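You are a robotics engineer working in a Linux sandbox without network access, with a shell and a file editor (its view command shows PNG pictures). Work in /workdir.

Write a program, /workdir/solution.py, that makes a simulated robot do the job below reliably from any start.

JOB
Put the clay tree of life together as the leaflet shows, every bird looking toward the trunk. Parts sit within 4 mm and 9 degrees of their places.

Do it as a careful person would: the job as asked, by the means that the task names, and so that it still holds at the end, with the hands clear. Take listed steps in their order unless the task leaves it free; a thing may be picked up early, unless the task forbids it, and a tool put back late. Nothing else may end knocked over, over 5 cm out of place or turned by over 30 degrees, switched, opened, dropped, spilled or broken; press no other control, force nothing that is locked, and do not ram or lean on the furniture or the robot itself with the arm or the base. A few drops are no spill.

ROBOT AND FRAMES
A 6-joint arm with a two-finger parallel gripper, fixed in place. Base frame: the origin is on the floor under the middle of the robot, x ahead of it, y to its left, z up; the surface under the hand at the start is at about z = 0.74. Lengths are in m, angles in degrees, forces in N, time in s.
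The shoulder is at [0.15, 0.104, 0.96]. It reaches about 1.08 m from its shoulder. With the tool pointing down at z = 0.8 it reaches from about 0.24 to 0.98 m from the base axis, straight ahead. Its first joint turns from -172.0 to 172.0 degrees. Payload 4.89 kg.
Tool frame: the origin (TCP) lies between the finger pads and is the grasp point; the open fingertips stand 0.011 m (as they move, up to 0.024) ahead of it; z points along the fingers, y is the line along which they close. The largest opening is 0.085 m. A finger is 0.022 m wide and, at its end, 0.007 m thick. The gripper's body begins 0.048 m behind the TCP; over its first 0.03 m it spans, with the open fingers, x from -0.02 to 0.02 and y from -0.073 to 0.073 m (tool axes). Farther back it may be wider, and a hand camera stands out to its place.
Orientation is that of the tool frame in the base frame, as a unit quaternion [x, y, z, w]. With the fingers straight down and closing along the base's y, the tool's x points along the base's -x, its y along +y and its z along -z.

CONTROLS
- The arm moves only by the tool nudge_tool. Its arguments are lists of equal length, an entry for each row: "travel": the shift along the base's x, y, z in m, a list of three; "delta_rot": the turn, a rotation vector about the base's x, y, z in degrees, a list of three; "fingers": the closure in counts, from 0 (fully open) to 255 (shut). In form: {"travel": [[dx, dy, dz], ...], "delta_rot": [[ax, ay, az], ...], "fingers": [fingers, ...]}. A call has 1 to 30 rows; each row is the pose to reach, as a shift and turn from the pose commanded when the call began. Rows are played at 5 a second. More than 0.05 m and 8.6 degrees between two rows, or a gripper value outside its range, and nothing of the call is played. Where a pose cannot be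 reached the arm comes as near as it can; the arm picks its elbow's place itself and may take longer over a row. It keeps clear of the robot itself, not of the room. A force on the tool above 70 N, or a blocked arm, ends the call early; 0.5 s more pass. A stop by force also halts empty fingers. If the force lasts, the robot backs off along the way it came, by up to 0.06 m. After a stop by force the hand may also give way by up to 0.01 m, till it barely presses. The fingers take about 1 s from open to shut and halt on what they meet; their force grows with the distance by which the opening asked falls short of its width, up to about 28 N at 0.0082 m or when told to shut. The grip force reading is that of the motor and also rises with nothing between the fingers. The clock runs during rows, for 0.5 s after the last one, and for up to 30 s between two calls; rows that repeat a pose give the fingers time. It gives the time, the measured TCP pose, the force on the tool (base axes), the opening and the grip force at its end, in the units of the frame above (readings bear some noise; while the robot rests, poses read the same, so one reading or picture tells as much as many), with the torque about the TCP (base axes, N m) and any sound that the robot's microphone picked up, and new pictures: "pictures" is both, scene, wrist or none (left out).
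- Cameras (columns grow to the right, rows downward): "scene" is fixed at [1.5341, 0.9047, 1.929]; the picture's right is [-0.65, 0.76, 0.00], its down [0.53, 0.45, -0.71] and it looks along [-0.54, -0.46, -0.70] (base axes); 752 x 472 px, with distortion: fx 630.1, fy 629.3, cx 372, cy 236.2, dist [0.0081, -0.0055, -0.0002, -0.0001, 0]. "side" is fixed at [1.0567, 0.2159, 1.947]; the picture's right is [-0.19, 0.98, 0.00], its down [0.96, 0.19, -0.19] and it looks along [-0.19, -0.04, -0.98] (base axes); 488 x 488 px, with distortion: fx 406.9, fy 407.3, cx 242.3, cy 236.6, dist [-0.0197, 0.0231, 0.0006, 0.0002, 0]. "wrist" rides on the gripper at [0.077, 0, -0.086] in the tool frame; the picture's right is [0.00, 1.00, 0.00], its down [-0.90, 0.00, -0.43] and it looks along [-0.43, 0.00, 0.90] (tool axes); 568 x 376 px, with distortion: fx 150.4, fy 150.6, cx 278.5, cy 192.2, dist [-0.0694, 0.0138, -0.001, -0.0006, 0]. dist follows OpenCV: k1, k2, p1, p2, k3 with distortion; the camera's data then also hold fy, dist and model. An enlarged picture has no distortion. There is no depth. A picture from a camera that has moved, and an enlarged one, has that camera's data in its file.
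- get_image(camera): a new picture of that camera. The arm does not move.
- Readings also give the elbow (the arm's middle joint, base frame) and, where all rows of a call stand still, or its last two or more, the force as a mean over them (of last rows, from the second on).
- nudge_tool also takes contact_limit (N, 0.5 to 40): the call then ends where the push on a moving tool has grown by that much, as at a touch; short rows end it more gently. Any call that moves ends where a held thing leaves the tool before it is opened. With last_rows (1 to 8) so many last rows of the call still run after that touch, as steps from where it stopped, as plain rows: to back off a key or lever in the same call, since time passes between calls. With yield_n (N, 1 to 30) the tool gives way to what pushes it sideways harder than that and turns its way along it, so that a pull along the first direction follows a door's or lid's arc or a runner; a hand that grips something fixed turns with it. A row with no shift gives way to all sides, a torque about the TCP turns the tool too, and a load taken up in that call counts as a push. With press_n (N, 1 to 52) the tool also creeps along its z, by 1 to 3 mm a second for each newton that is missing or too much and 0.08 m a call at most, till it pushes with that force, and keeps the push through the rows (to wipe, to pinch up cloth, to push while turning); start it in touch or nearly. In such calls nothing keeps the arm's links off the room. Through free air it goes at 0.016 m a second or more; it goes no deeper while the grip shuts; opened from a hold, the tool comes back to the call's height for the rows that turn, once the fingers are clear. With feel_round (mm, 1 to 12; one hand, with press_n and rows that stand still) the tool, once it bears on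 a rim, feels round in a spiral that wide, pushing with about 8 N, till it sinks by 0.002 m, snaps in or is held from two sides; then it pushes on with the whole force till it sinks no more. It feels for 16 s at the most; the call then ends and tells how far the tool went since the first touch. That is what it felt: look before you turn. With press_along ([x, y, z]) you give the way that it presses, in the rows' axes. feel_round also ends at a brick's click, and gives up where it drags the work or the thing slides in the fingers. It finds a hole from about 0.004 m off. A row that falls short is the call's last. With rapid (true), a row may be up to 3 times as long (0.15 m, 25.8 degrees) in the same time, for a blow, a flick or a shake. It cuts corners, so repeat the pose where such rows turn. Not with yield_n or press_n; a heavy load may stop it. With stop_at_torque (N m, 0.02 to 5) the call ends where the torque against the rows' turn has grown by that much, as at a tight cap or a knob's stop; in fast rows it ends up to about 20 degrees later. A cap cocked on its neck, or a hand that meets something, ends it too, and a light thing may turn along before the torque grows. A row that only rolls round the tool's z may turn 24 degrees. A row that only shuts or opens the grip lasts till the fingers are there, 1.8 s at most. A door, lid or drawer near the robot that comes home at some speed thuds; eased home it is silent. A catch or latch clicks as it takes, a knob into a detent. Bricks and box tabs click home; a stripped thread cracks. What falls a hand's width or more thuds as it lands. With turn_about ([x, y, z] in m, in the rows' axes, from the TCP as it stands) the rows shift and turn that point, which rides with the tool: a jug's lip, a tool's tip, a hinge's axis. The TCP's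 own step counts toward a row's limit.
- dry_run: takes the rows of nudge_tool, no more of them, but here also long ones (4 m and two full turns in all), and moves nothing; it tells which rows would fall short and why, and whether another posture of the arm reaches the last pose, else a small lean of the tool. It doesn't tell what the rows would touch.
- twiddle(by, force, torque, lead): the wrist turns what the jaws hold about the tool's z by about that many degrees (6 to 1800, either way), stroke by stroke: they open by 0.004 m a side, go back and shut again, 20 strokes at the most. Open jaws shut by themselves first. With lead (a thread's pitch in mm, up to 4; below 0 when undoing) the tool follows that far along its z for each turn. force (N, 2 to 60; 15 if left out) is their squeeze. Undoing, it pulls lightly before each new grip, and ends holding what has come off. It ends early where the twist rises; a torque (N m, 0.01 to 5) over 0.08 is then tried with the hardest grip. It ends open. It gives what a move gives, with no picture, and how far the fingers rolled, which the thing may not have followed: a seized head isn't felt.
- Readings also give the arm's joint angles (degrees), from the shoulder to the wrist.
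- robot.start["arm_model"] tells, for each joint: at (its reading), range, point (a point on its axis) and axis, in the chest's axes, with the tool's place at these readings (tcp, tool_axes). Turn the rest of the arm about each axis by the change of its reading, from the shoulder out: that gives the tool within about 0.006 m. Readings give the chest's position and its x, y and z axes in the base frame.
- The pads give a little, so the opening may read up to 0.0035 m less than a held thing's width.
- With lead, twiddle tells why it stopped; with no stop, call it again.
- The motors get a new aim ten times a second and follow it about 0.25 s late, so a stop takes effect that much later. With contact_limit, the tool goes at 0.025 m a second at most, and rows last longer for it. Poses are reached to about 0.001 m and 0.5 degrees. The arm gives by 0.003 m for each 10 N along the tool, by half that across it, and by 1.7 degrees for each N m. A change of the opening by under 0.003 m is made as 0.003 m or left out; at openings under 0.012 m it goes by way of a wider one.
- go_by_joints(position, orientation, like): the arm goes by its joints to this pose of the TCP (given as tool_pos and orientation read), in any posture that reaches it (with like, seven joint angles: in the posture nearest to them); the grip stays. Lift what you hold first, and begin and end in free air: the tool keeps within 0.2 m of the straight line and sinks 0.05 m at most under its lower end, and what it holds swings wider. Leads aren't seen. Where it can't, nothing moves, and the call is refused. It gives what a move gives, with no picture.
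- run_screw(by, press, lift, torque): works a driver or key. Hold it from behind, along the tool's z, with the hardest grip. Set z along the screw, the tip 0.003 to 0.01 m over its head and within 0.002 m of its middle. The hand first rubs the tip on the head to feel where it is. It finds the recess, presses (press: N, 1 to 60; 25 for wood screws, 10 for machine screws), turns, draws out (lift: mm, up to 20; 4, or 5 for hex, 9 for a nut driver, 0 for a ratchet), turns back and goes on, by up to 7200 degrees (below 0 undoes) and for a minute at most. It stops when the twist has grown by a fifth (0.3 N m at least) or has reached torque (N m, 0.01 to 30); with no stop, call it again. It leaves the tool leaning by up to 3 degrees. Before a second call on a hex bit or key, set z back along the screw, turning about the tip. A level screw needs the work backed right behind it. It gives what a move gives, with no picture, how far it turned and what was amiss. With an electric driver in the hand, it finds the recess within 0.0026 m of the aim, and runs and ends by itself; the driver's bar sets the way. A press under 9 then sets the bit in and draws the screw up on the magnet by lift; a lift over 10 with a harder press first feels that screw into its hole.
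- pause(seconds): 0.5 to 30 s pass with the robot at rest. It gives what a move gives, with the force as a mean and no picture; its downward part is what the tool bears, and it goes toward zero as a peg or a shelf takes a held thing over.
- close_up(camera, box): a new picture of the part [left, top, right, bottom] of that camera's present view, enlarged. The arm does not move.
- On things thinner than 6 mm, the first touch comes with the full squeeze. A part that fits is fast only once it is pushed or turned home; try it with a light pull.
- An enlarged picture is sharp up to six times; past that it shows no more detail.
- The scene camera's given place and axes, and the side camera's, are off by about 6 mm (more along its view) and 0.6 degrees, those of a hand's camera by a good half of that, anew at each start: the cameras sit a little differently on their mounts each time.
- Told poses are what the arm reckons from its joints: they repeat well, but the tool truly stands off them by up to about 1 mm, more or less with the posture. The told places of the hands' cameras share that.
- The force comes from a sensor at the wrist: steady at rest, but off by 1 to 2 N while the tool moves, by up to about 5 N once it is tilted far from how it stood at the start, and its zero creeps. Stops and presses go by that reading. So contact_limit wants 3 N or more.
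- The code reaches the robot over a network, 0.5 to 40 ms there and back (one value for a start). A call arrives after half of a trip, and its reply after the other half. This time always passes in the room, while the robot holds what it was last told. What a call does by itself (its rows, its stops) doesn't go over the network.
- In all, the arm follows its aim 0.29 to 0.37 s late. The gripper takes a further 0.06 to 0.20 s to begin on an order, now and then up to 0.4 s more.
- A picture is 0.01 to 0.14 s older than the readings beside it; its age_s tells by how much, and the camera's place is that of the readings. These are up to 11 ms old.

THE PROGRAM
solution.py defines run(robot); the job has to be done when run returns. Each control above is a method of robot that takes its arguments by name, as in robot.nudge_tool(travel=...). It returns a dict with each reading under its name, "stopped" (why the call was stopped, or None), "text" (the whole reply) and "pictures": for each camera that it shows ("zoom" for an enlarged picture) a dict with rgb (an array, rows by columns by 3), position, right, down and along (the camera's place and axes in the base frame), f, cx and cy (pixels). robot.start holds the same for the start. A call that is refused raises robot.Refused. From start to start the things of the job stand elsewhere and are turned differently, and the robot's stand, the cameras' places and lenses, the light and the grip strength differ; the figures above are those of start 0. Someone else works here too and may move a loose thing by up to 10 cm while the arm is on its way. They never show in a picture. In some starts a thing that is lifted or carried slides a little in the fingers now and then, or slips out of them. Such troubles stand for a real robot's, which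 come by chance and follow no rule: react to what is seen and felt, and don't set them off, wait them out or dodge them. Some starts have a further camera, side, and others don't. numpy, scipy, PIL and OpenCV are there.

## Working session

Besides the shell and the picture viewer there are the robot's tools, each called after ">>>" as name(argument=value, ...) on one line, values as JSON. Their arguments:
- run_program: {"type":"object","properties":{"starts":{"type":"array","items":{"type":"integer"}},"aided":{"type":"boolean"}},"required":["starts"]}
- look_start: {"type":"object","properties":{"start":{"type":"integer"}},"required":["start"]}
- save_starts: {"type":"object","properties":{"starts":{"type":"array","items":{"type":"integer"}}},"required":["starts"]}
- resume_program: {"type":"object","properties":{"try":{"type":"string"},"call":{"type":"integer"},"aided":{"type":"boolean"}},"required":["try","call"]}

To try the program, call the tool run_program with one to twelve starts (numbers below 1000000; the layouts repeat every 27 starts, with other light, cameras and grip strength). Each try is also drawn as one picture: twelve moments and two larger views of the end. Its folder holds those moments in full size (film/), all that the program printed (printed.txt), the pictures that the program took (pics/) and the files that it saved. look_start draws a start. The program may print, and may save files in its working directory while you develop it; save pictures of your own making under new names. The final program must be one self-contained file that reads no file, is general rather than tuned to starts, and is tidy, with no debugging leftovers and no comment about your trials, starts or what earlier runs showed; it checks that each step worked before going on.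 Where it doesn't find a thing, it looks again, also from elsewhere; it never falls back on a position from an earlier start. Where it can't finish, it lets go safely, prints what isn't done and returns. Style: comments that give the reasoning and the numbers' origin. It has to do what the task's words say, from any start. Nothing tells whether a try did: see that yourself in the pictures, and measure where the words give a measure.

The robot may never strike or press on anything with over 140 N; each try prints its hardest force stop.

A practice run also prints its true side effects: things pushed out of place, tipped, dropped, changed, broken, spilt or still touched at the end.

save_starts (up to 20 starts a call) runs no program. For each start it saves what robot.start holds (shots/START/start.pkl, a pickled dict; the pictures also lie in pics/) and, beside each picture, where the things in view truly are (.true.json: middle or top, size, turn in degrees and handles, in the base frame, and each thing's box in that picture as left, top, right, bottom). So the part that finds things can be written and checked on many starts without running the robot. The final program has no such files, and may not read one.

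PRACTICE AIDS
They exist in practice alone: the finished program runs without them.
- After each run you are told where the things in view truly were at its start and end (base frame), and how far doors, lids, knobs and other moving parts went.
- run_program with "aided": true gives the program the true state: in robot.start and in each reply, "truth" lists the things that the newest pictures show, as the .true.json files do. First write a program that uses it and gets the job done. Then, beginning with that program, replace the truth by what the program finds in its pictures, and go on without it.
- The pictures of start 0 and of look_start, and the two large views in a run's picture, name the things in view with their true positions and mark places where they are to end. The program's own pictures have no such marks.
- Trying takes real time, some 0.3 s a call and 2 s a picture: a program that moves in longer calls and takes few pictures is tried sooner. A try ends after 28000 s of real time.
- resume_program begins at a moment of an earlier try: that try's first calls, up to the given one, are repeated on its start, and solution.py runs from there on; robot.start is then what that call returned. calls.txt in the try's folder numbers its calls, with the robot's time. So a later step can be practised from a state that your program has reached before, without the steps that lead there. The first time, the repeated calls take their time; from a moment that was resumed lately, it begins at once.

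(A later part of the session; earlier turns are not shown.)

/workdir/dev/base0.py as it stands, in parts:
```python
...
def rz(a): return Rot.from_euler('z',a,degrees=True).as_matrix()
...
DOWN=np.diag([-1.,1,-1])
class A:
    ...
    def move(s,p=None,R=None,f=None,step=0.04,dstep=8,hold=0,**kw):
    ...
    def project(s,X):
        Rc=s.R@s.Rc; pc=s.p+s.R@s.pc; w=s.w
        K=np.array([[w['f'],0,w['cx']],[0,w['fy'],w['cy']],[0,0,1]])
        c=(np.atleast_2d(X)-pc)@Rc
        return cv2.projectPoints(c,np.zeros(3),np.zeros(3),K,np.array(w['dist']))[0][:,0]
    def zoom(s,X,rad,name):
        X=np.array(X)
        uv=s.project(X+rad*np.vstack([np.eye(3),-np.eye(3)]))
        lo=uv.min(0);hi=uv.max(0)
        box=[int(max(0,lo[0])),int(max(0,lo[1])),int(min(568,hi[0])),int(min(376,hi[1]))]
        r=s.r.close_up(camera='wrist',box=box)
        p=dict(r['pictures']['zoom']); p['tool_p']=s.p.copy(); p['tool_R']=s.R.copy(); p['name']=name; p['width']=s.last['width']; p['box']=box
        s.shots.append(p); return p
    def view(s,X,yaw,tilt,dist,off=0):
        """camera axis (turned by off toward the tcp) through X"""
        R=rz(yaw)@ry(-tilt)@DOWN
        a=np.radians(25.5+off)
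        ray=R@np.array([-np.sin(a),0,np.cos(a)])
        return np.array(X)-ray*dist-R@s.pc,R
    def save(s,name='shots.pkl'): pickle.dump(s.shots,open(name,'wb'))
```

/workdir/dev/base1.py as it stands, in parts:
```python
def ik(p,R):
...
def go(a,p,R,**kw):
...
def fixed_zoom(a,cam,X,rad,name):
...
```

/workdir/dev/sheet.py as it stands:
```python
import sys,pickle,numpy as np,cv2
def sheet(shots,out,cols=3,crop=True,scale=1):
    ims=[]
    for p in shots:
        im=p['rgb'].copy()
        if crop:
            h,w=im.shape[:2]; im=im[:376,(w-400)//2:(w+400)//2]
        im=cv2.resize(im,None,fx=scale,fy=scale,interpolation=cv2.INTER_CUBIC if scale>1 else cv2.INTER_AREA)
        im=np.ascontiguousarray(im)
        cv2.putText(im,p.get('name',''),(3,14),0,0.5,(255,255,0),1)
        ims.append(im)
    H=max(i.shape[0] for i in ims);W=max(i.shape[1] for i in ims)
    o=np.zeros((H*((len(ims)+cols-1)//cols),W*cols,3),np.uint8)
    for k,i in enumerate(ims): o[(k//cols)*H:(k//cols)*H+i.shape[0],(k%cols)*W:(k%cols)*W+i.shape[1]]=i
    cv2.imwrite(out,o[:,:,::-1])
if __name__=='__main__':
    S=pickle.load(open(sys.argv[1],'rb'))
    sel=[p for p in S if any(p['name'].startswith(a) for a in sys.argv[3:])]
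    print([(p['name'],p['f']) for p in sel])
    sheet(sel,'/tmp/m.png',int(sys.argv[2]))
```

View /tmp/m.png

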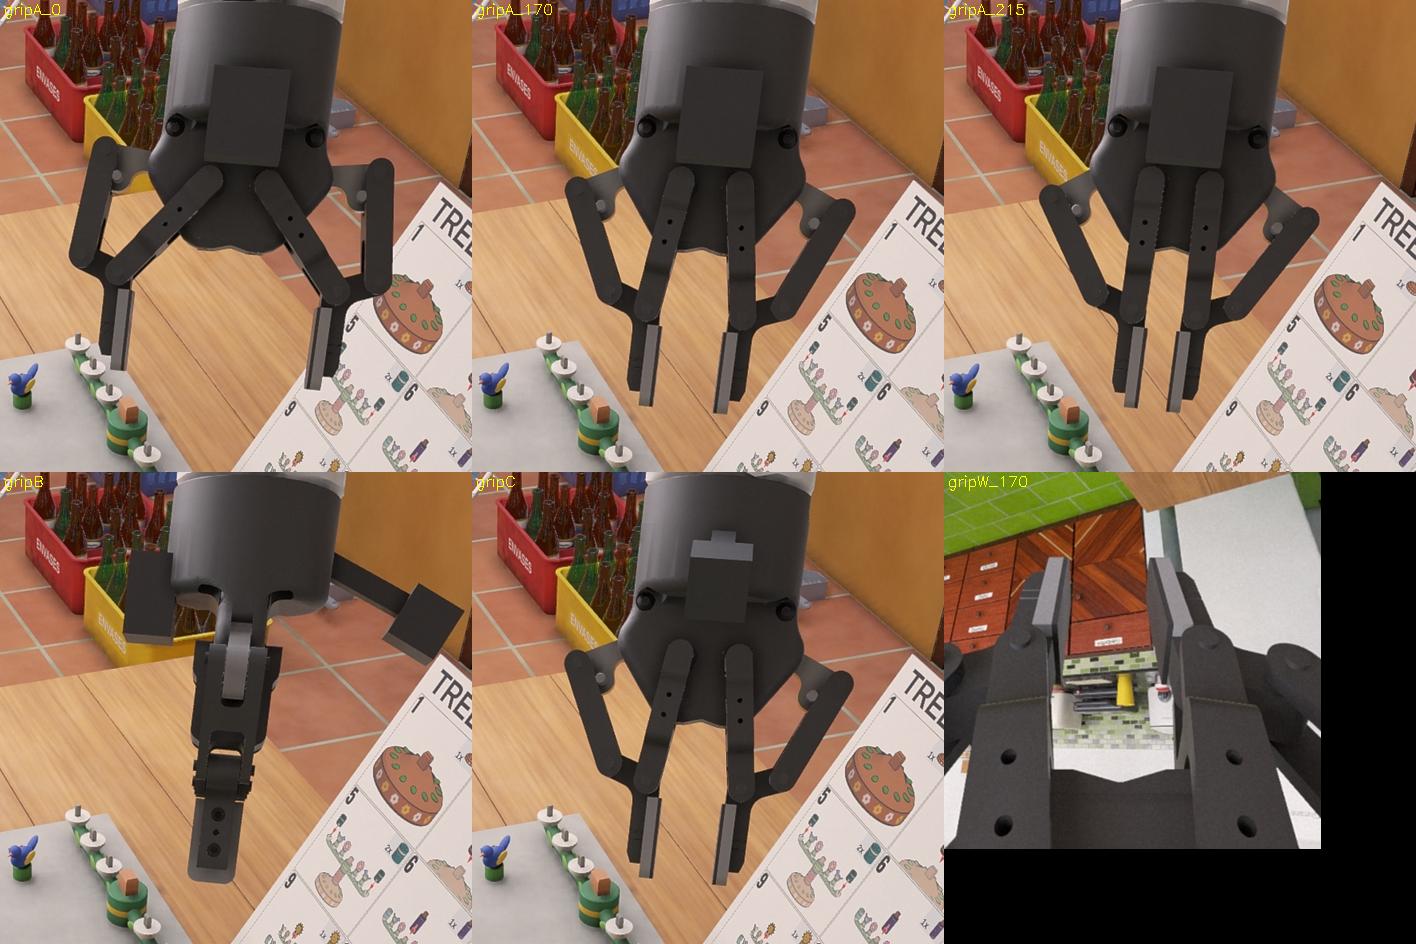

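View /tmp/m2.png

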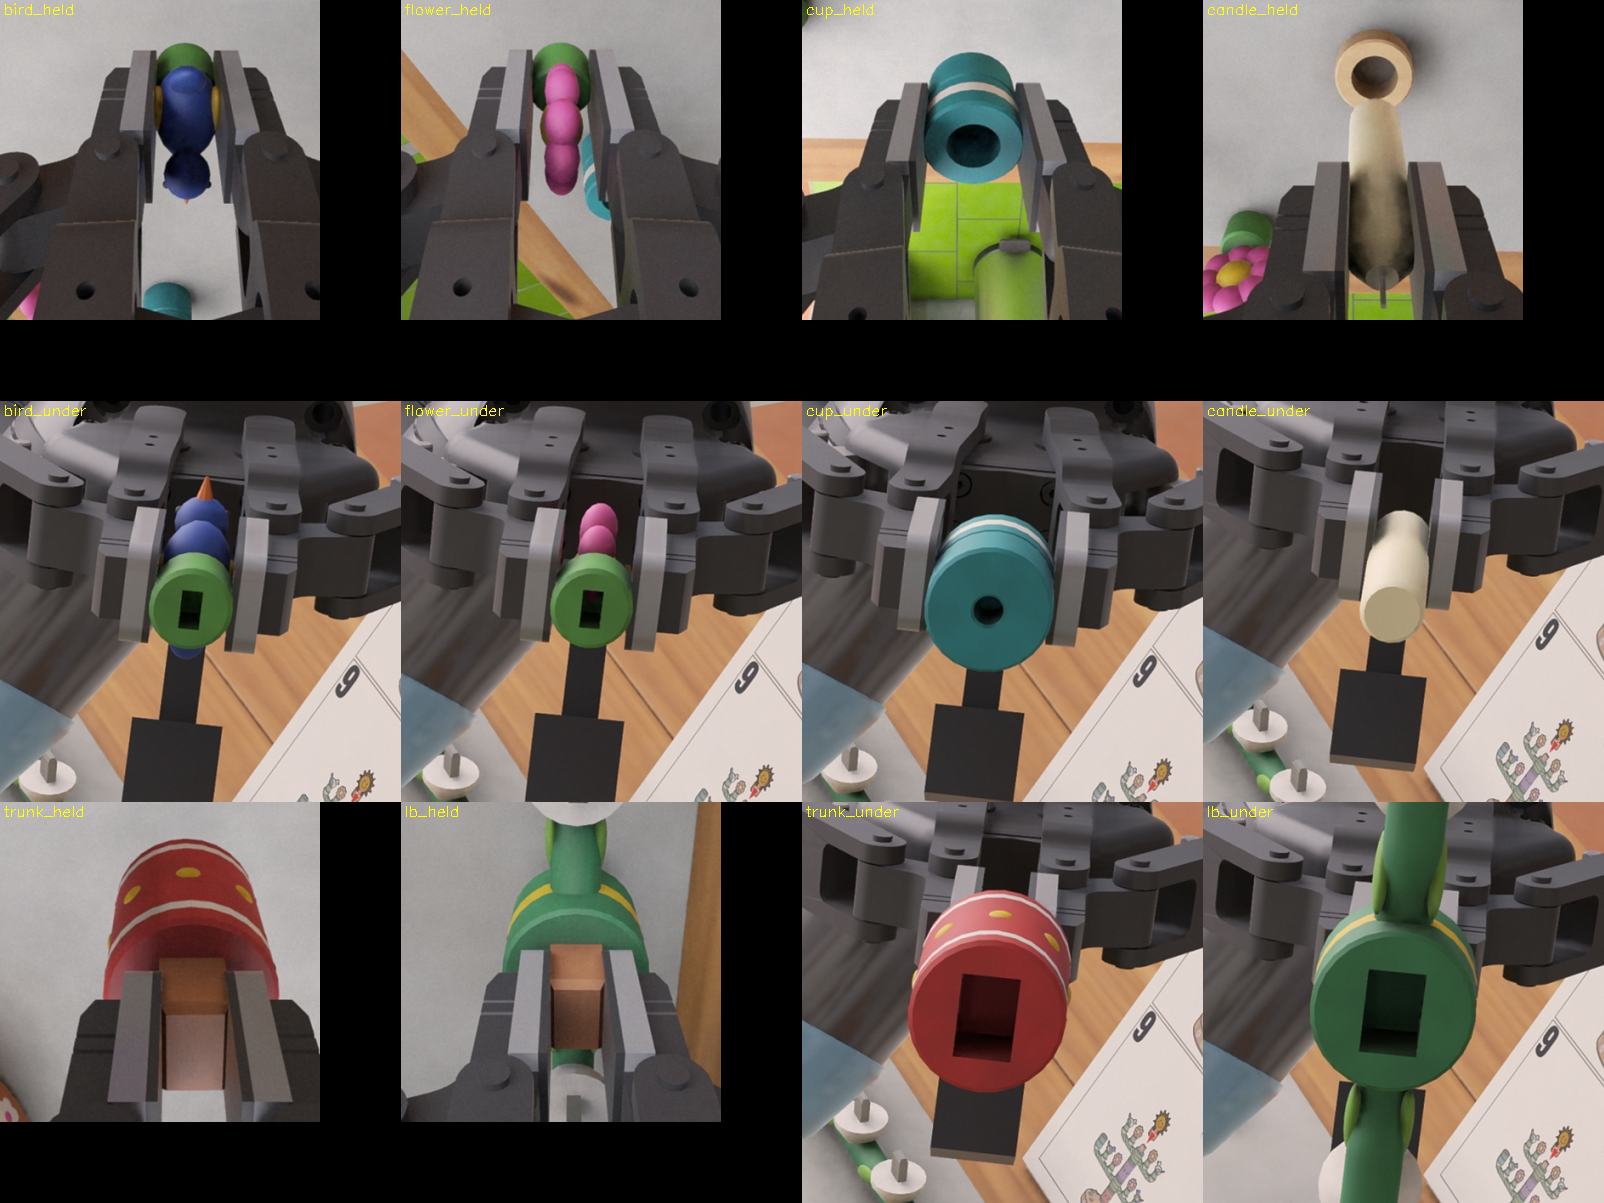

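```bash
cd /workdir/dev; cat > ex4.py <<'E'
def run(robot):
    t0=time.time()
    a=A(robot)
    tr=robot.start['truth']
    if isinstance(tr,dict): tr=tr.get('things',tr)
    T={t['name']:t for t in tr}
    foot=np.array(T['tree foot']['centre']); yaw=T['long bough']['yaw'] if 'long bough' in T else 90
    u=np.array([np.cos(np.radians(yaw)),np.sin(np.radians(yaw)),0]); v=np.array([u[1],-u[0],0])
    a.move([a.p[0],a.p[1],1.12])
    for k in (-0.28,0,0.28):
        X=foot+k*u+0.03*v; X[2]=0.76
        for back in np.arange(0.10,0.4,0.02):
            rad=X*[1,1,0]/np.linalg.norm(X[:2])
            R=rz(yaw-90)@DOWN
            C=X-0.1*v-(back-0.1)*rad+[0,0,0.41]
            p=C-R@a.pc
            q,c=ik(p,R)
            if c<0.8: break
        go(a,p,R,hold=1)
        if k==0:
            w=dict(robot.get_image(camera='wrist')['pictures']['wrist']); w['name']='wide'; w['tool_p']=a.p.copy(); w['tool_R']=a.R.copy(); a.shots.append(w)
        uv=a.project(X)[0]
        box=[int(max(0,uv[0]-110)),int(uv[1]-85),int(min(568,uv[0]+110)),int(uv[1]+62)]
        p=dict(robot.close_up(camera='wrist',box=box)['pictures']['zoom']); p['tool_p']=a.p.copy(); p['tool_R']=a.R.copy(); p['name']=f'st_{k}'; a.shots.append(p)
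    for dy,tilt,dist in [(0,0,.25),(-75,-20,.24),(-140,10,.24),(75,-20,.24),(140,0,.24)]:
        p,R=a.view(foot,yaw-90+dy,tilt,dist,5)
        r=go(a,p,R,hold=1)
        if r: a.zoom(foot,0.085,f'foot_{dy}_{tilt}')
    fixed_zoom(a,'scene',foot-0.27*v+[0,0,0.1],0.2,'leaf_scene')
    if abs(foot[0]-0.726)<0.001:
        for d in ([0.0005,0,0],[0,0.0005,0],[0,0,0],[0,0,-0.002],[0,0,-0.002],[0,0,-0.01],[0,0,-0.01],[-0.0005,0,0],[0.0002,0,0],[0,0,0.02],[0,0,0],[0.003,0,0]):
            p0=a.p.copy();R0=a.R.copy(); a.move(a.p+d,step=0.005)
            print(d,np.round((a.p-p0-d)*1000,1),np.round(np.degrees(Rot.from_matrix(a.R@R0.T).as_rotvec()),2),a.last['contact_force'])
    a.save(); print('real',t0,time.time())
E
cat base0.py base1.py ex4.py > ../solution.py
```

```text
(no output)
```

>>> run_program(starts=[0,2,3,4,8,9,10,11,12,13], aided=true)

```text
start 0: the program ran to its end; ended at 38 s after 32 calls; force stops 0; side effects: none; picture: runs/006_start0/film.png
truly, at the start (base frame, m): tree foot middle [0.726, 0.271, 0.781], turned 90.0 degrees; short trunk piece middle [0.851, 0.07, 0.783], turned -49.0 degrees; long bough middle [0.643, 0.016, 0.775], turned 90.0 degrees; clay flower middle [0.908, 0.015, 0.774], turned -125.0 degrees; clay bird middle [0.911, 0.079, 0.772], turned 135.0 degrees; candle cup middle [0.772, 0.101, 0.767], turned 11.0 degrees; short candle middle [0.851, 0.225, 0.785], turned 90.0 degrees; clay flower middle [0.737, -0.052, 0.774], turned -139.0 degrees; clay bird middle [0.781, -0.03, 0.772], turned -86.0 degrees; candle cup middle [0.788, 0.412, 0.767], turned -31.0 degrees; short candle middle [0.851, 0.315, 0.785], turned 90.0 degrees; tall trunk piece middle [0.897, 0.339, 0.791], turned 104.0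 degrees; short bough middle [0.644, 0.496, 0.775], turned 90.0 degrees; clay flower middle [0.853, 0.608, 0.774], turned 7.0 degrees; clay bird middle [0.616, 0.296, 0.772], turned -85.0 degrees; clay flower middle [0.761, 0.644, 0.774], turned 163.0 degrees
truly, at the end (base frame, m): tree foot middle [0.726, 0.271, 0.781], turned 90.0 degrees; short trunk piece middle [0.851, 0.07, 0.783], turned -49.0 degrees; long bough middle [0.643, 0.016, 0.775], turned 90.0 degrees; clay flower middle [0.908, 0.015, 0.774], turned -125.0 degrees; clay bird middle [0.911, 0.079, 0.772], turned 135.0 degrees; candle cup middle [0.772, 0.101, 0.767], turned 11.0 degrees; short candle middle [0.851, 0.225, 0.785], turned 90.0 degrees; clay flower middle [0.737, -0.052, 0.774], turned -139.0 degrees; clay bird middle [0.781, -0.03, 0.772], turned -86.0 degrees; candle cup middle [0.788, 0.412, 0.767], turned -31.0 degrees; short candle middle [0.851, 0.315, 0.785], turned 90.0 degrees; tall trunk piece middle [0.897, 0.339, 0.791], turned 104.0 degrees; short bough middle [0.644, 0.496, 0.775], turned 90.0 degrees; clay flower middle [0.853, 0.608, 0.774], turned 7.0 degrees; clay bird middle [0.616, 0.296, 0.772], turned -85.0 degrees; clay flower middle [0.761, 0.644, 0.774], turned 163.0 degrees
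[0.0005, 0, 0] [-0.5  0.1  0.1] [-0.04 -0.11  0.  ] [0.5, -0.8, -0.4]
[0, 0.0005, 0] [1.  0.2 0.1] [-0.11  0.04  0.  ] [0.5, -0.5, 0.0]
[0, 0, 0] [0.  0.  0.1] [0. 0. 0.] [0.6, -0.9, 0.0]
[0, 0, -0.002] [-0.2  0.1 -0.3] [0. 0. 0.] [0.2, -0.8, 0.0]
[0, 0, -0.002] [ 0.  0. -0.] [0. 0. 0.] [0.3, -0.7, 0.8]
[0, 0, -0.01] [ 0.   0.1 -0.3] [0. 0. 0.] [0.8, -1.1, -0.3]
[0, 0, -0.01] [ 0.2  0.1 -0.4] [0. 0. 0.] [0.9, -0.6, 0.0]
[-0.0005, 0, 0] [-0.2 -0.7  0.2] [0. 0. 0.] [0.8, -0.4, 0.3]
[0.0002, 0, 0] [-0.1  0.1  0.1] [0. 0. 0.] [0.9, -0.3, 0.3]
[0, 0, 0.02] [ 0.1 -0.1  0. ] [ 0.11 -0.04 -0.  ] [-0.4, -0.6, 0.0]
[0, 0, 0] [ 0.   0.  -0.1] [-0.11  0.04  0.  ] [-0.3, -0.8, -0.1]
[0.003, 0, 0] [-0.1 -0.1  0.1] [0. 0. 0.] [0.5, -0.8, -0.3]
real 1798323289.1345768 1798323329.7493896

start 2: the program ran to its end; ended at 26 s after 20 calls; force stops 0; side effects: none; picture: runs/006_start2/film.png
truly, at the start (base frame, m): tree foot middle [0.628, 0.275, 0.781], turned 90.0 degrees; short trunk piece middle [0.783, 0.078, 0.783], turned 23.0 degrees; long bough middle [0.546, 0.02, 0.775], turned 90.0 degrees; clay flower middle [0.791, 0.305, 0.774], turned 177.0 degrees; clay bird middle [0.746, 0.137, 0.772], turned -78.0 degrees; candle cup middle [0.871, 0.215, 0.754], turned 78.0 degrees; short candle middle [0.753, 0.23, 0.785], turned 90.0 degrees; clay flower middle [0.743, -0.089, 0.774], turned 71.0 degrees; clay bird middle [0.637, 0.005, 0.772], turned -110.0 degrees; candle cup middle [0.809, 0.378, 0.767], turned -159.0 degrees; short candle middle [0.753, 0.32, 0.785], turned 90.0 degrees; tall trunk piece middle [0.673, 0.112, 0.791], turned -158.0 degrees; short bough middle [0.572, 0.574, 0.775], turned -82.0 degrees; clay flower middle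 [0.802, 0.558, 0.774], turned -17.0 degrees; clay bird middle [0.659, 0.475, 0.772], turned 169.0 degrees; clay flower middle [0.771, 0.438, 0.774], turned -2.0 degrees
truly, at the end (base frame, m): tree foot middle [0.628, 0.275, 0.781], turned 90.0 degrees; short trunk piece middle [0.783, 0.078, 0.783], turned 23.0 degrees; long bough middle [0.546, 0.02, 0.775], turned 90.0 degrees; clay flower middle [0.791, 0.305, 0.774], turned 177.0 degrees; clay bird middle [0.746, 0.137, 0.772], turned -78.0 degrees; candle cup middle [0.871, 0.215, 0.754], turned 78.0 degrees; short candle middle [0.753, 0.23, 0.785], turned 90.0 degrees; clay flower middle [0.743, -0.089, 0.774], turned 71.0 degrees; clay bird middle [0.637, 0.005, 0.772], turned -110.0 degrees; candle cup middle [0.809, 0.378, 0.767], turned -159.0 degrees; short candle middle [0.753, 0.32, 0.785], turned 90.0 degrees; tall trunk piece middle [0.673, 0.112, 0.791], turned -158.0 degrees; short bough middle [0.572, 0.574, 0.775], turned -82.0 degrees; clay flower middle [0.802, 0.558, 0.774], turned -17.0 degrees; clay bird middle [0.659, 0.475, 0.772], turned 169.0 degrees; clay flower middle [0.771, 0.438, 0.774], turned -2.0 degrees
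real 1798323263.6790314 1798323291.0173104

start 3: the program ran to its end; ended at 28 s after 20 calls; force stops 0; side effects: none; picture: runs/006_start3/film.png
truly, at the start (base frame, m): tree foot middle [0.652, 0.228, 0.781], turned 174.0 degrees; short trunk piece middle [0.769, 0.04, 0.783], turned 3.0 degrees; long bough middle [0.546, -0.039, 0.775], turned 88.0 degrees; clay flower middle [0.609, 0.118, 0.774], turned -178.0 degrees; clay bird middle [0.789, -0.02, 0.772], turned 24.0 degrees; candle cup middle [0.811, 0.203, 0.767], turned -17.0 degrees; short candle middle [0.76, 0.164, 0.785], turned 88.0 degrees; clay flower middle [0.74, -0.146, 0.774], turned 77.0 degrees; clay bird middle [0.677, -0.14, 0.772], turned 76.0 degrees; candle cup middle [0.544, 0.414, 0.767], turned -143.0 degrees; short candle middle [0.762, 0.254, 0.785], turned 88.0 degrees; tall trunk piece middle [0.663, 0.064, 0.791], turned 74.0 degrees; short bough middle [0.541, 0.567, 0.775], turned 79.0 degrees; clay flower middle [0.811, 0.325, 0.774], turned 169.0 degrees; clay bird middle [0.797, 0.38, 0.772], turned -7.0 degrees; clay flower middle [0.708, 0.494, 0.774], turned -65.0 degrees
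truly, at the end (base frame, m): tree foot middle [0.652, 0.228, 0.781], turned 174.0 degrees; short trunk piece middle [0.769, 0.04, 0.783], turned 3.0 degrees; long bough middle [0.546, -0.039, 0.775], turned 88.0 degrees; clay flower middle [0.609, 0.118, 0.774], turned -178.0 degrees; clay bird middle [0.789, -0.02, 0.772], turned 24.0 degrees; candle cup middle [0.811, 0.203, 0.767], turned -17.0 degrees; short candle middle [0.76, 0.164, 0.785], turned 88.0 degrees; clay flower middle [0.74, -0.146, 0.774], turned 77.0 degrees; clay bird middle [0.677, -0.14, 0.772], turned 76.0 degrees; candle cup middle [0.544, 0.414, 0.767], turned -143.0 degrees; short candle middle [0.762, 0.254, 0.785], turned 88.0 degrees; tall trunk piece middle [0.663, 0.064, 0.791], turned 74.0 degrees; short bough middle [0.541, 0.567, 0.775], turned 79.0 degrees; clay flower middle [0.811, 0.325, 0.774], turned 169.0 degrees; clay bird middle [0.797, 0.38, 0.772], turned -7.0 degrees; clay flower middle [0.708, 0.494, 0.774], turned -65.0 degrees
real 1798323219.8425436 1798323248.7549314

start 4: the program ran to its end; ended at 29 s after 20 calls; force stops 0; side effects: none; picture: runs/006_start4/film.png
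truly, at the start (base frame, m): tree foot middle [0.628, 0.226, 0.781], turned 91.0 degrees; short trunk piece middle [0.814, 0.348, 0.783], turned -42.0 degrees; long bough middle [0.55, -0.03, 0.775], turned 91.0 degrees; clay flower middle [0.794, -0.076, 0.774], turned -101.0 degrees; clay bird middle [0.785, 0.141, 0.772], turned -114.0 degrees; candle cup middle [0.656, 0.007, 0.767], turned -136.0 degrees; short candle middle [0.753, 0.183, 0.785], turned 91.0 degrees; clay flower middle [0.601, -0.056, 0.774], turned 118.0 degrees; clay bird middle [0.747, -0.087, 0.772], turned 58.0 degrees; candle cup middle [0.667, 0.092, 0.767], turned -73.0 degrees; short candle middle [0.752, 0.273, 0.785], turned 91.0 degrees; tall trunk piece middle [0.521, 0.36, 0.791], turned -166.0 degrees; short bough middle [0.786, 0.511, 0.775], turned -98.0 degrees; clay flower middle [0.683, 0.696, 0.748], turned -174.0 degrees; clay bird middle [0.629, 0.35, 0.772], turned -73.0 degrees; clay flower middle [0.615, 0.569, 0.774], turned 32.0 degrees
truly, at the end (base frame, m): tree foot middle [0.628, 0.226, 0.781], turned 91.0 degrees; short trunk piece middle [0.814, 0.348, 0.783], turned -42.0 degrees; long bough middle [0.55, -0.03, 0.775], turned 91.0 degrees; clay flower middle [0.794, -0.076, 0.774], turned -101.0 degrees; clay bird middle [0.785, 0.141, 0.772], turned -114.0 degrees; candle cup middle [0.656, 0.007, 0.767], turned -136.0 degrees; short candle middle [0.753, 0.183, 0.785], turned 91.0 degrees; clay flower middle [0.601, -0.056, 0.774], turned 118.0 degrees; clay bird middle [0.747, -0.087, 0.772], turned 58.0 degrees; candle cup middle [0.667, 0.092, 0.767], turned -73.0 degrees; short candle middle [0.752, 0.273, 0.785], turned 91.0 degrees; tall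 trunk piece middle [0.521, 0.36, 0.791], turned -166.0 degrees; short bough middle [0.786, 0.511, 0.775], turned -98.0 degrees; clay flower middle [0.683, 0.696, 0.748], turned -174.0 degrees; clay bird middle [0.629, 0.35, 0.772], turned -73.0 degrees; clay flower middle [0.615, 0.569, 0.774], turned 32.0 degrees
real 1798323257.473356 1798323286.5338352

start 8: the program ran to its end; ended at 28 s after 20 calls; force stops 0; side effects: none; picture: runs/006_start8/film.png
truly, at the start (base frame, m): tree foot middle [0.741, 0.181, 0.781], turned 91.0 degrees; short trunk piece middle [0.76, 0.015, 0.783], turned 143.0 degrees; long bough middle [0.663, -0.076, 0.775], turned 91.0 degrees; clay flower middle [0.924, -0.004, 0.774], turned 146.0 degrees; clay bird middle [0.858, -0.069, 0.772], turned 70.0 degrees; candle cup middle [0.625, 0.218, 0.767], turned -30.0 degrees; short candle middle [0.866, 0.137, 0.785], turned 91.0 degrees; clay flower middle [0.777, -0.105, 0.774], turned -144.0 degrees; clay bird middle [0.833, -0.144, 0.772], turned -65.0 degrees; candle cup middle [0.877, 0.35, 0.767], turned -12.0 degrees; short candle middle [0.865, 0.227, 0.785], turned 91.0 degrees; tall trunk piece middle [0.937, 0.202, 0.791], turned 160.0 degrees; short bough middle [0.649, 0.505, 0.775], turned 178.0 degrees; clay flower middle [0.897, 0.413, 0.774], turned 109.0 degrees; clay bird middle [0.921, 0.295, 0.772], turned 136.0 degrees; clay flower middle [0.731, 0.312, 0.774], turned 134.0 degrees
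truly, at the end (base frame, m): tree foot middle [0.741, 0.181, 0.781], turned 91.0 degrees; short trunk piece middle [0.76, 0.015, 0.783], turned 143.0 degrees; long bough middle [0.663, -0.076, 0.775], turned 91.0 degrees; clay flower middle [0.924, -0.004, 0.774], turned 146.0 degrees; clay bird middle [0.858, -0.069, 0.772], turned 70.0 degrees; candle cup middle [0.625, 0.218, 0.767], turned -30.0 degrees; short candle middle [0.866, 0.137, 0.785], turned 91.0 degrees; clay flower middle [0.777, -0.105, 0.774], turned -144.0 degrees; clay bird middle [0.833, -0.144, 0.772], turned -65.0 degrees; candle cup middle [0.877, 0.35, 0.767], turned -12.0 degrees; short candle middle [0.865, 0.227, 0.785], turned 91.0 degrees; tall trunk piece middle [0.937, 0.202, 0.791], turned 160.0 degrees; short bough middle [0.649, 0.505, 0.775], turned 178.0 degrees; clay flower middle [0.897, 0.413, 0.774], turned 109.0 degrees; clay bird middle [0.921, 0.295, 0.772], turned 136.0 degrees; clay flower middle [0.731, 0.312, 0.774], turned 134.0 degrees
real 1798323256.251496 1798323283.5578265

start 9: the program ran to its end; ended at 26 s after 20 calls; force stops 0; side effects: none; picture: runs/006_start9/film.png
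truly, at the start (base frame, m): tree foot middle [0.635, 0.238, 0.781], turned 91.0 degrees; short trunk piece middle [0.643, 0.113, 0.783], turned 91.0 degrees; long bough middle [0.559, -0.019, 0.775], turned 91.0 degrees; clay flower middle [0.766, 0.076, 0.774], turned -136.0 degrees; clay bird middle [0.755, -0.002, 0.772], turned -31.0 degrees; candle cup middle [0.701, 0.083, 0.767], turned 42.0 degrees; short candle middle [0.761, 0.196, 0.785], turned 91.0 degrees; clay flower middle [0.771, -0.073, 0.774], turned 172.0 degrees; clay bird middle [0.635, -0.091, 0.772], turned 110.0 degrees; candle cup middle [0.739, 0.525, 0.767], turned 89.0 degrees; short candle middle [0.759, 0.286, 0.785], turned 91.0 degrees; tall trunk piece middle [0.533, 0.198, 0.791], turned -96.0 degrees; short bough middle [0.547, 0.461, 0.775], turned 91.0 degrees; clay flower middle [0.815, 0.167, 0.774], turned -66.0 degrees; clay bird middle [0.749, 0.578, 0.772], turned -38.0 degrees; clay flower middle [0.621, 0.542, 0.774], turned 80.0 degrees
truly, at the end (base frame, m): tree foot middle [0.635, 0.238, 0.781], turned 91.0 degrees; short trunk piece middle [0.643, 0.113, 0.783], turned 91.0 degrees; long bough middle [0.559, -0.019, 0.775], turned 91.0 degrees; clay flower middle [0.766, 0.076, 0.774], turned -136.0 degrees; clay bird middle [0.755, -0.002, 0.772], turned -31.0 degrees; candle cup middle [0.701, 0.083, 0.767], turned 42.0 degrees; short candle middle [0.761, 0.196, 0.785], turned 91.0 degrees; clay flower middle [0.771, -0.073, 0.774], turned 172.0 degrees; clay bird middle [0.635, -0.091, 0.772], turned 110.0 degrees; candle cup middle [0.739, 0.525, 0.767], turned 89.0 degrees; short candle middle [0.759, 0.286, 0.785], turned 91.0 degrees; tall trunk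 piece middle [0.533, 0.198, 0.791], turned -96.0 degrees; short bough middle [0.547, 0.461, 0.775], turned 91.0 degrees; clay flower middle [0.815, 0.167, 0.774], turned -66.0 degrees; clay bird middle [0.749, 0.578, 0.772], turned -38.0 degrees; clay flower middle [0.621, 0.542, 0.774], turned 80.0 degrees
real 1798323222.9948893 1798323251.4267497

start 10: the program ran to its end; ended at 26 s after 20 calls; force stops 0; side effects: none; picture: runs/006_start10/film.png
truly, at the start (base frame, m): tree foot middle [0.678, 0.125, 0.781], turned 90.0 degrees; short trunk piece middle [0.814, 0.252, 0.783], turned 72.0 degrees; long bough middle [0.596, -0.13, 0.775], turned 90.0 degrees; clay flower middle [0.538, -0.107, 0.762], turned -2.0 degrees; clay bird middle [0.839, -0.092, 0.772], turned 63.0 degrees; candle cup middle [0.827, 0.306, 0.767], turned 0.0 degrees; short candle middle [0.803, 0.08, 0.785], turned 90.0 degrees; clay flower middle [0.765, -0.203, 0.774], turned -177.0 degrees; clay bird middle [0.77, -0.151, 0.772], turned 12.0 degrees; candle cup middle [0.801, 0.41, 0.767], turned 79.0 degrees; short candle middle [0.803, 0.17, 0.785], turned 90.0 degrees; tall trunk piece middle [0.75, 0.005, 0.791], turned -120.0 degrees; short bough middle [0.596, 0.35, 0.775], turned 90.0 degrees; clay flower middle [0.658, 0.376, 0.774], turned 36.0 degrees; clay bird middle [0.791, 0.365, 0.772], turned 168.0 degrees; clay flower middle [0.619, 0.491, 0.774], turned 76.0 degrees
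truly, at the end (base frame, m): tree foot middle [0.678, 0.125, 0.781], turned 90.0 degrees; short trunk piece middle [0.814, 0.252, 0.783], turned 72.0 degrees; long bough middle [0.596, -0.13, 0.775], turned 90.0 degrees; clay flower middle [0.538, -0.107, 0.762], turned -2.0 degrees; clay bird middle [0.839, -0.092, 0.772], turned 63.0 degrees; candle cup middle [0.827, 0.306, 0.767], turned 0.0 degrees; short candle middle [0.803, 0.08, 0.785], turned 90.0 degrees; clay flower middle [0.765, -0.203, 0.774], turned -177.0 degrees; clay bird middle [0.77, -0.151, 0.772], turned 12.0 degrees; candle cup middle [0.801, 0.41, 0.767], turned 79.0 degrees; short candle middle [0.803, 0.17, 0.785], turned 90.0 degrees; tall trunk piece middle [0.75, 0.005, 0.791], turned -120.0 degrees; short bough middle [0.596, 0.35, 0.775], turned 90.0 degrees; clay flower middle [0.658, 0.376, 0.774], turned 36.0 degrees; clay bird middle [0.791, 0.365, 0.772], turned 168.0 degrees; clay flower middle [0.619, 0.491, 0.774], turned 76.0 degrees
real 1798323222.1055655 1798323249.5306432

start 11: the program ran to its end; ended at 29 s after 20 calls; force stops 0; side effects: none; picture: runs/006_start11/film.png
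truly, at the start (base frame, m): tree foot middle [0.536, 0.434, 0.781], turned 136.0 degrees; short trunk piece middle [0.879, 0.335, 0.783], turned 172.0 degrees; long bough middle [0.663, 0.198, 0.775], turned 136.0 degrees; clay flower middle [0.77, 0.434, 0.774], turned 109.0 degrees; clay bird middle [0.749, 0.49, 0.772], turned -173.0 degrees; candle cup middle [0.685, 0.316, 0.767], turned -117.0 degrees; short candle middle [0.654, 0.493, 0.785], turned 136.0 degrees; clay flower middle [0.773, 0.247, 0.774], turned -151.0 degrees; clay bird middle [0.786, 0.17, 0.772], turned 46.0 degrees; candle cup middle [0.737, 0.38, 0.767], turned 148.0 degrees; short candle middle [0.589, 0.555, 0.785], turned 136.0 degrees; tall trunk piece middle [0.631, 0.582, 0.791], turned -105.0 degrees; short bough middle [0.332, 0.506, 0.775], turned 154.0 degrees; clay flower middle [0.487, 0.548, 0.774], turned -47.0 degrees; clay bird middle [0.57, 0.622, 0.772], turned -60.0 degrees; clay flower middle [0.194, 0.67, 0.774], turned 61.0 degrees
truly, at the end (base frame, m): tree foot middle [0.536, 0.434, 0.781], turned 136.0 degrees; short trunk piece middle [0.879, 0.335, 0.783], turned 172.0 degrees; long bough middle [0.663, 0.198, 0.775], turned 136.0 degrees; clay flower middle [0.77, 0.434, 0.774], turned 109.0 degrees; clay bird middle [0.749, 0.49, 0.772], turned -173.0 degrees; candle cup middle [0.685, 0.316, 0.767], turned -117.0 degrees; short candle middle [0.654, 0.493, 0.785], turned 136.0 degrees; clay flower middle [0.773, 0.247, 0.774], turned -151.0 degrees; clay bird middle [0.786, 0.17, 0.772], turned 46.0 degrees; candle cup middle [0.737, 0.38, 0.767], turned 148.0 degrees; short candle middle [0.589, 0.555, 0.785], turned 136.0 degrees; tall trunk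 piece middle [0.631, 0.582, 0.791], turned -105.0 degrees; short bough middle [0.332, 0.506, 0.775], turned 154.0 degrees; clay flower middle [0.487, 0.548, 0.774], turned -47.0 degrees; clay bird middle [0.57, 0.622, 0.772], turned -60.0 degrees; clay flower middle [0.194, 0.67, 0.774], turned 61.0 degrees
real 1798323290.7456338 1798323319.219801

start 12: the program ran to its end; ended at 26 s after 20 calls; force stops 0; side effects: none; picture: runs/006_start12/film.png
truly, at the start (base frame, m): tree foot middle [0.737, 0.267, 0.781], turned 90.0 degrees; short trunk piece middle [0.917, 0.33, 0.783], turned 27.0 degrees; long bough middle [0.654, 0.012, 0.775], turned 90.0 degrees; clay flower middle [0.711, 0.019, 0.774], turned -87.0 degrees; clay bird middle [0.803, 0.026, 0.772], turned -74.0 degrees; candle cup middle [0.898, 0.136, 0.767], turned 117.0 degrees; short candle middle [0.862, 0.222, 0.785], turned 90.0 degrees; clay flower middle [0.791, -0.107, 0.774], turned -90.0 degrees; clay bird middle [0.851, -0.027, 0.772], turned 132.0 degrees; candle cup middle [0.847, 0.563, 0.767], turned -106.0 degrees; short candle middle [0.862, 0.312, 0.785], turned 90.0 degrees; tall trunk piece middle [0.874, 0.504, 0.791], turned -41.0 degrees; short bough middle [0.644, 0.577, 0.775], turned -143.0 degrees; clay flower middle [0.833, 0.635, 0.774], turned -105.0 degrees; clay bird middle [0.881, 0.396, 0.772], turned -120.0 degrees; clay flower middle [0.797, 0.542, 0.774], turned -170.0 degrees
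truly, at the end (base frame, m): tree foot middle [0.737, 0.267, 0.781], turned 90.0 degrees; short trunk piece middle [0.917, 0.33, 0.783], turned 27.0 degrees; long bough middle [0.654, 0.012, 0.775], turned 90.0 degrees; clay flower middle [0.711, 0.019, 0.774], turned -87.0 degrees; clay bird middle [0.803, 0.026, 0.772], turned -74.0 degrees; candle cup middle [0.898, 0.136, 0.767], turned 117.0 degrees; short candle middle [0.862, 0.222, 0.785], turned 90.0 degrees; clay flower middle [0.791, -0.107, 0.774], turned -90.0 degrees; clay bird middle [0.851, -0.027, 0.772], turned 132.0 degrees; candle cup middle [0.847, 0.563, 0.767], turned -106.0 degrees; short candle middle [0.862, 0.312, 0.785], turned 90.0 degrees; tall trunk piece middle [0.874, 0.504, 0.791], turned -41.0 degrees; short bough middle [0.644, 0.577, 0.775], turned -143.0 degrees; clay flower middle [0.833, 0.635, 0.774], turned -105.0 degrees; clay bird middle [0.881, 0.396, 0.772], turned -120.0 degrees; clay flower middle [0.797, 0.542, 0.774], turned -170.0 degrees
real 1798323223.7916956 1798323253.0089045

start 13: the program ran to its end; ended at 26 s after 20 calls; force stops 0; side effects: none; picture: runs/006_start13/film.png
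truly, at the start (base frame, m): tree foot middle [0.628, 0.225, 0.781], turned 90.0 degrees; short trunk piece middle [0.653, 0.051, 0.783], turned -113.0 degrees; long bough middle [0.546, -0.03, 0.775], turned 90.0 degrees; clay flower middle [0.798, 0.01, 0.774], turned 0.0 degrees; clay bird middle [0.847, 0.158, 0.76], turned 74.0 degrees; candle cup middle [0.774, 0.112, 0.767], turned 66.0 degrees; short candle middle [0.753, 0.18, 0.785], turned 90.0 degrees; clay flower middle [0.66, -0.131, 0.774], turned -41.0 degrees; clay bird middle [0.747, -0.059, 0.772], turned -126.0 degrees; candle cup middle [0.831, 0.241, 0.767], turned 25.0 degrees; short candle middle [0.753, 0.27, 0.785], turned 90.0 degrees; tall trunk piece middle [0.527, 0.398, 0.791], turned 97.0 degrees; short bough middle [0.654, 0.667, 0.768], turned 10.0 degrees; clay flower middle [0.783, 0.366, 0.774], turned 73.0 degrees; clay bird middle [0.588, 0.42, 0.772], turned 175.0 degrees; clay flower middle [0.685, 0.515, 0.774], turned 167.0 degrees
truly, at the end (base frame, m): tree foot middle [0.628, 0.225, 0.781], turned 90.0 degrees; short trunk piece middle [0.653, 0.051, 0.783], turned -113.0 degrees; long bough middle [0.546, -0.03, 0.775], turned 90.0 degrees; clay flower middle [0.798, 0.01, 0.774], turned 0.0 degrees; clay bird middle [0.847, 0.158, 0.76], turned 74.0 degrees; candle cup middle [0.774, 0.112, 0.767], turned 66.0 degrees; short candle middle [0.753, 0.18, 0.785], turned 90.0 degrees; clay flower middle [0.66, -0.131, 0.774], turned -41.0 degrees; clay bird middle [0.747, -0.059, 0.772], turned -126.0 degrees; candle cup middle [0.831, 0.241, 0.767], turned 25.0 degrees; short candle middle [0.753, 0.27, 0.785], turned 90.0 degrees; tall trunk piece middle [0.527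, 0.398, 0.791], turned 97.0 degrees; short bough middle [0.654, 0.667, 0.768], turned 10.0 degrees; clay flower middle [0.783, 0.366, 0.774], turned 73.0 degrees; clay bird middle [0.588, 0.42, 0.772], turned 175.0 degrees; clay flower middle [0.685, 0.515, 0.774], turned 167.0 degrees
real 1798323258.938815 1798323285.0477712
```

```bash
cd /workdir; python3 - <<'E'
import pickle,sys,cv2
import numpy as np
sys.path.insert(0,'dev')
from sheet import sheet
S=pickle.load(open('runs/004_start1/shots.pkl','rb'))
D={p['name']:p for p in S}
def rect(p,X,half,size=400):
    Rc=np.array([p['right'],p['down'],p['along']]).T
    z=np.array(X)-p['position']; d=np.linalg.norm(z); z/=d
    x=np.cross(z,[0,0,1]); x/=np.linalg.norm(x); y=np.cross(z,x)
    f=size/2/(half/d)
    K=np.array([[p['f'],0,p['cx']],[0,p['f'],p['cy']],[0,0,1]]);K2=np.array([[f,0,size/2],[0,f,size/2],[0,0,1]])
    im=cv2.warpPerspective(p['rgb'],K2@np.array([x,y,z])@Rc@np.linalg.inv(K),(size,size),flags=cv2.INTER_CUBIC)
    return dict(rgb=im,name=p['name']+' %d el%d'%(half*2000,np.degrees(np.arcsin(-z[2]))))
L=[rect(D['sun_240'],[0.715,0.43,0.79],0.055),rect(D['sun_300'],[0.715,0.43,0.79],0.055),rect(D['lb_180'],[0.55,-0.131,0.775],0.06),rect(D['lbend_180'],[0.55,-0.24,0.775],0.05),
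rect(D['trunk_120'],[0.68,0.292,0.783],0.04),rect(D['tall_300'],[0.609,0.378,0.791],0.05),rect(D['foot_70_-25'],[0.635,0.123,0.785],0.08),rect(D['bird_120'],[0.62,-0.219,0.772],0.03)]
S=pickle.load(open('runs/005_start1/shots.pkl','rb'))
E_={p['name']:p for p in S}
for n in ('bird_side','flower_side','lb_side','cup_front'):
    im=E_[n]['rgb']; L.append(dict(rgb=im[60:460,176:576],name=n))
sheet(L,'/tmp/m.png',4,crop=False)
E
```

```text
(no output)
```

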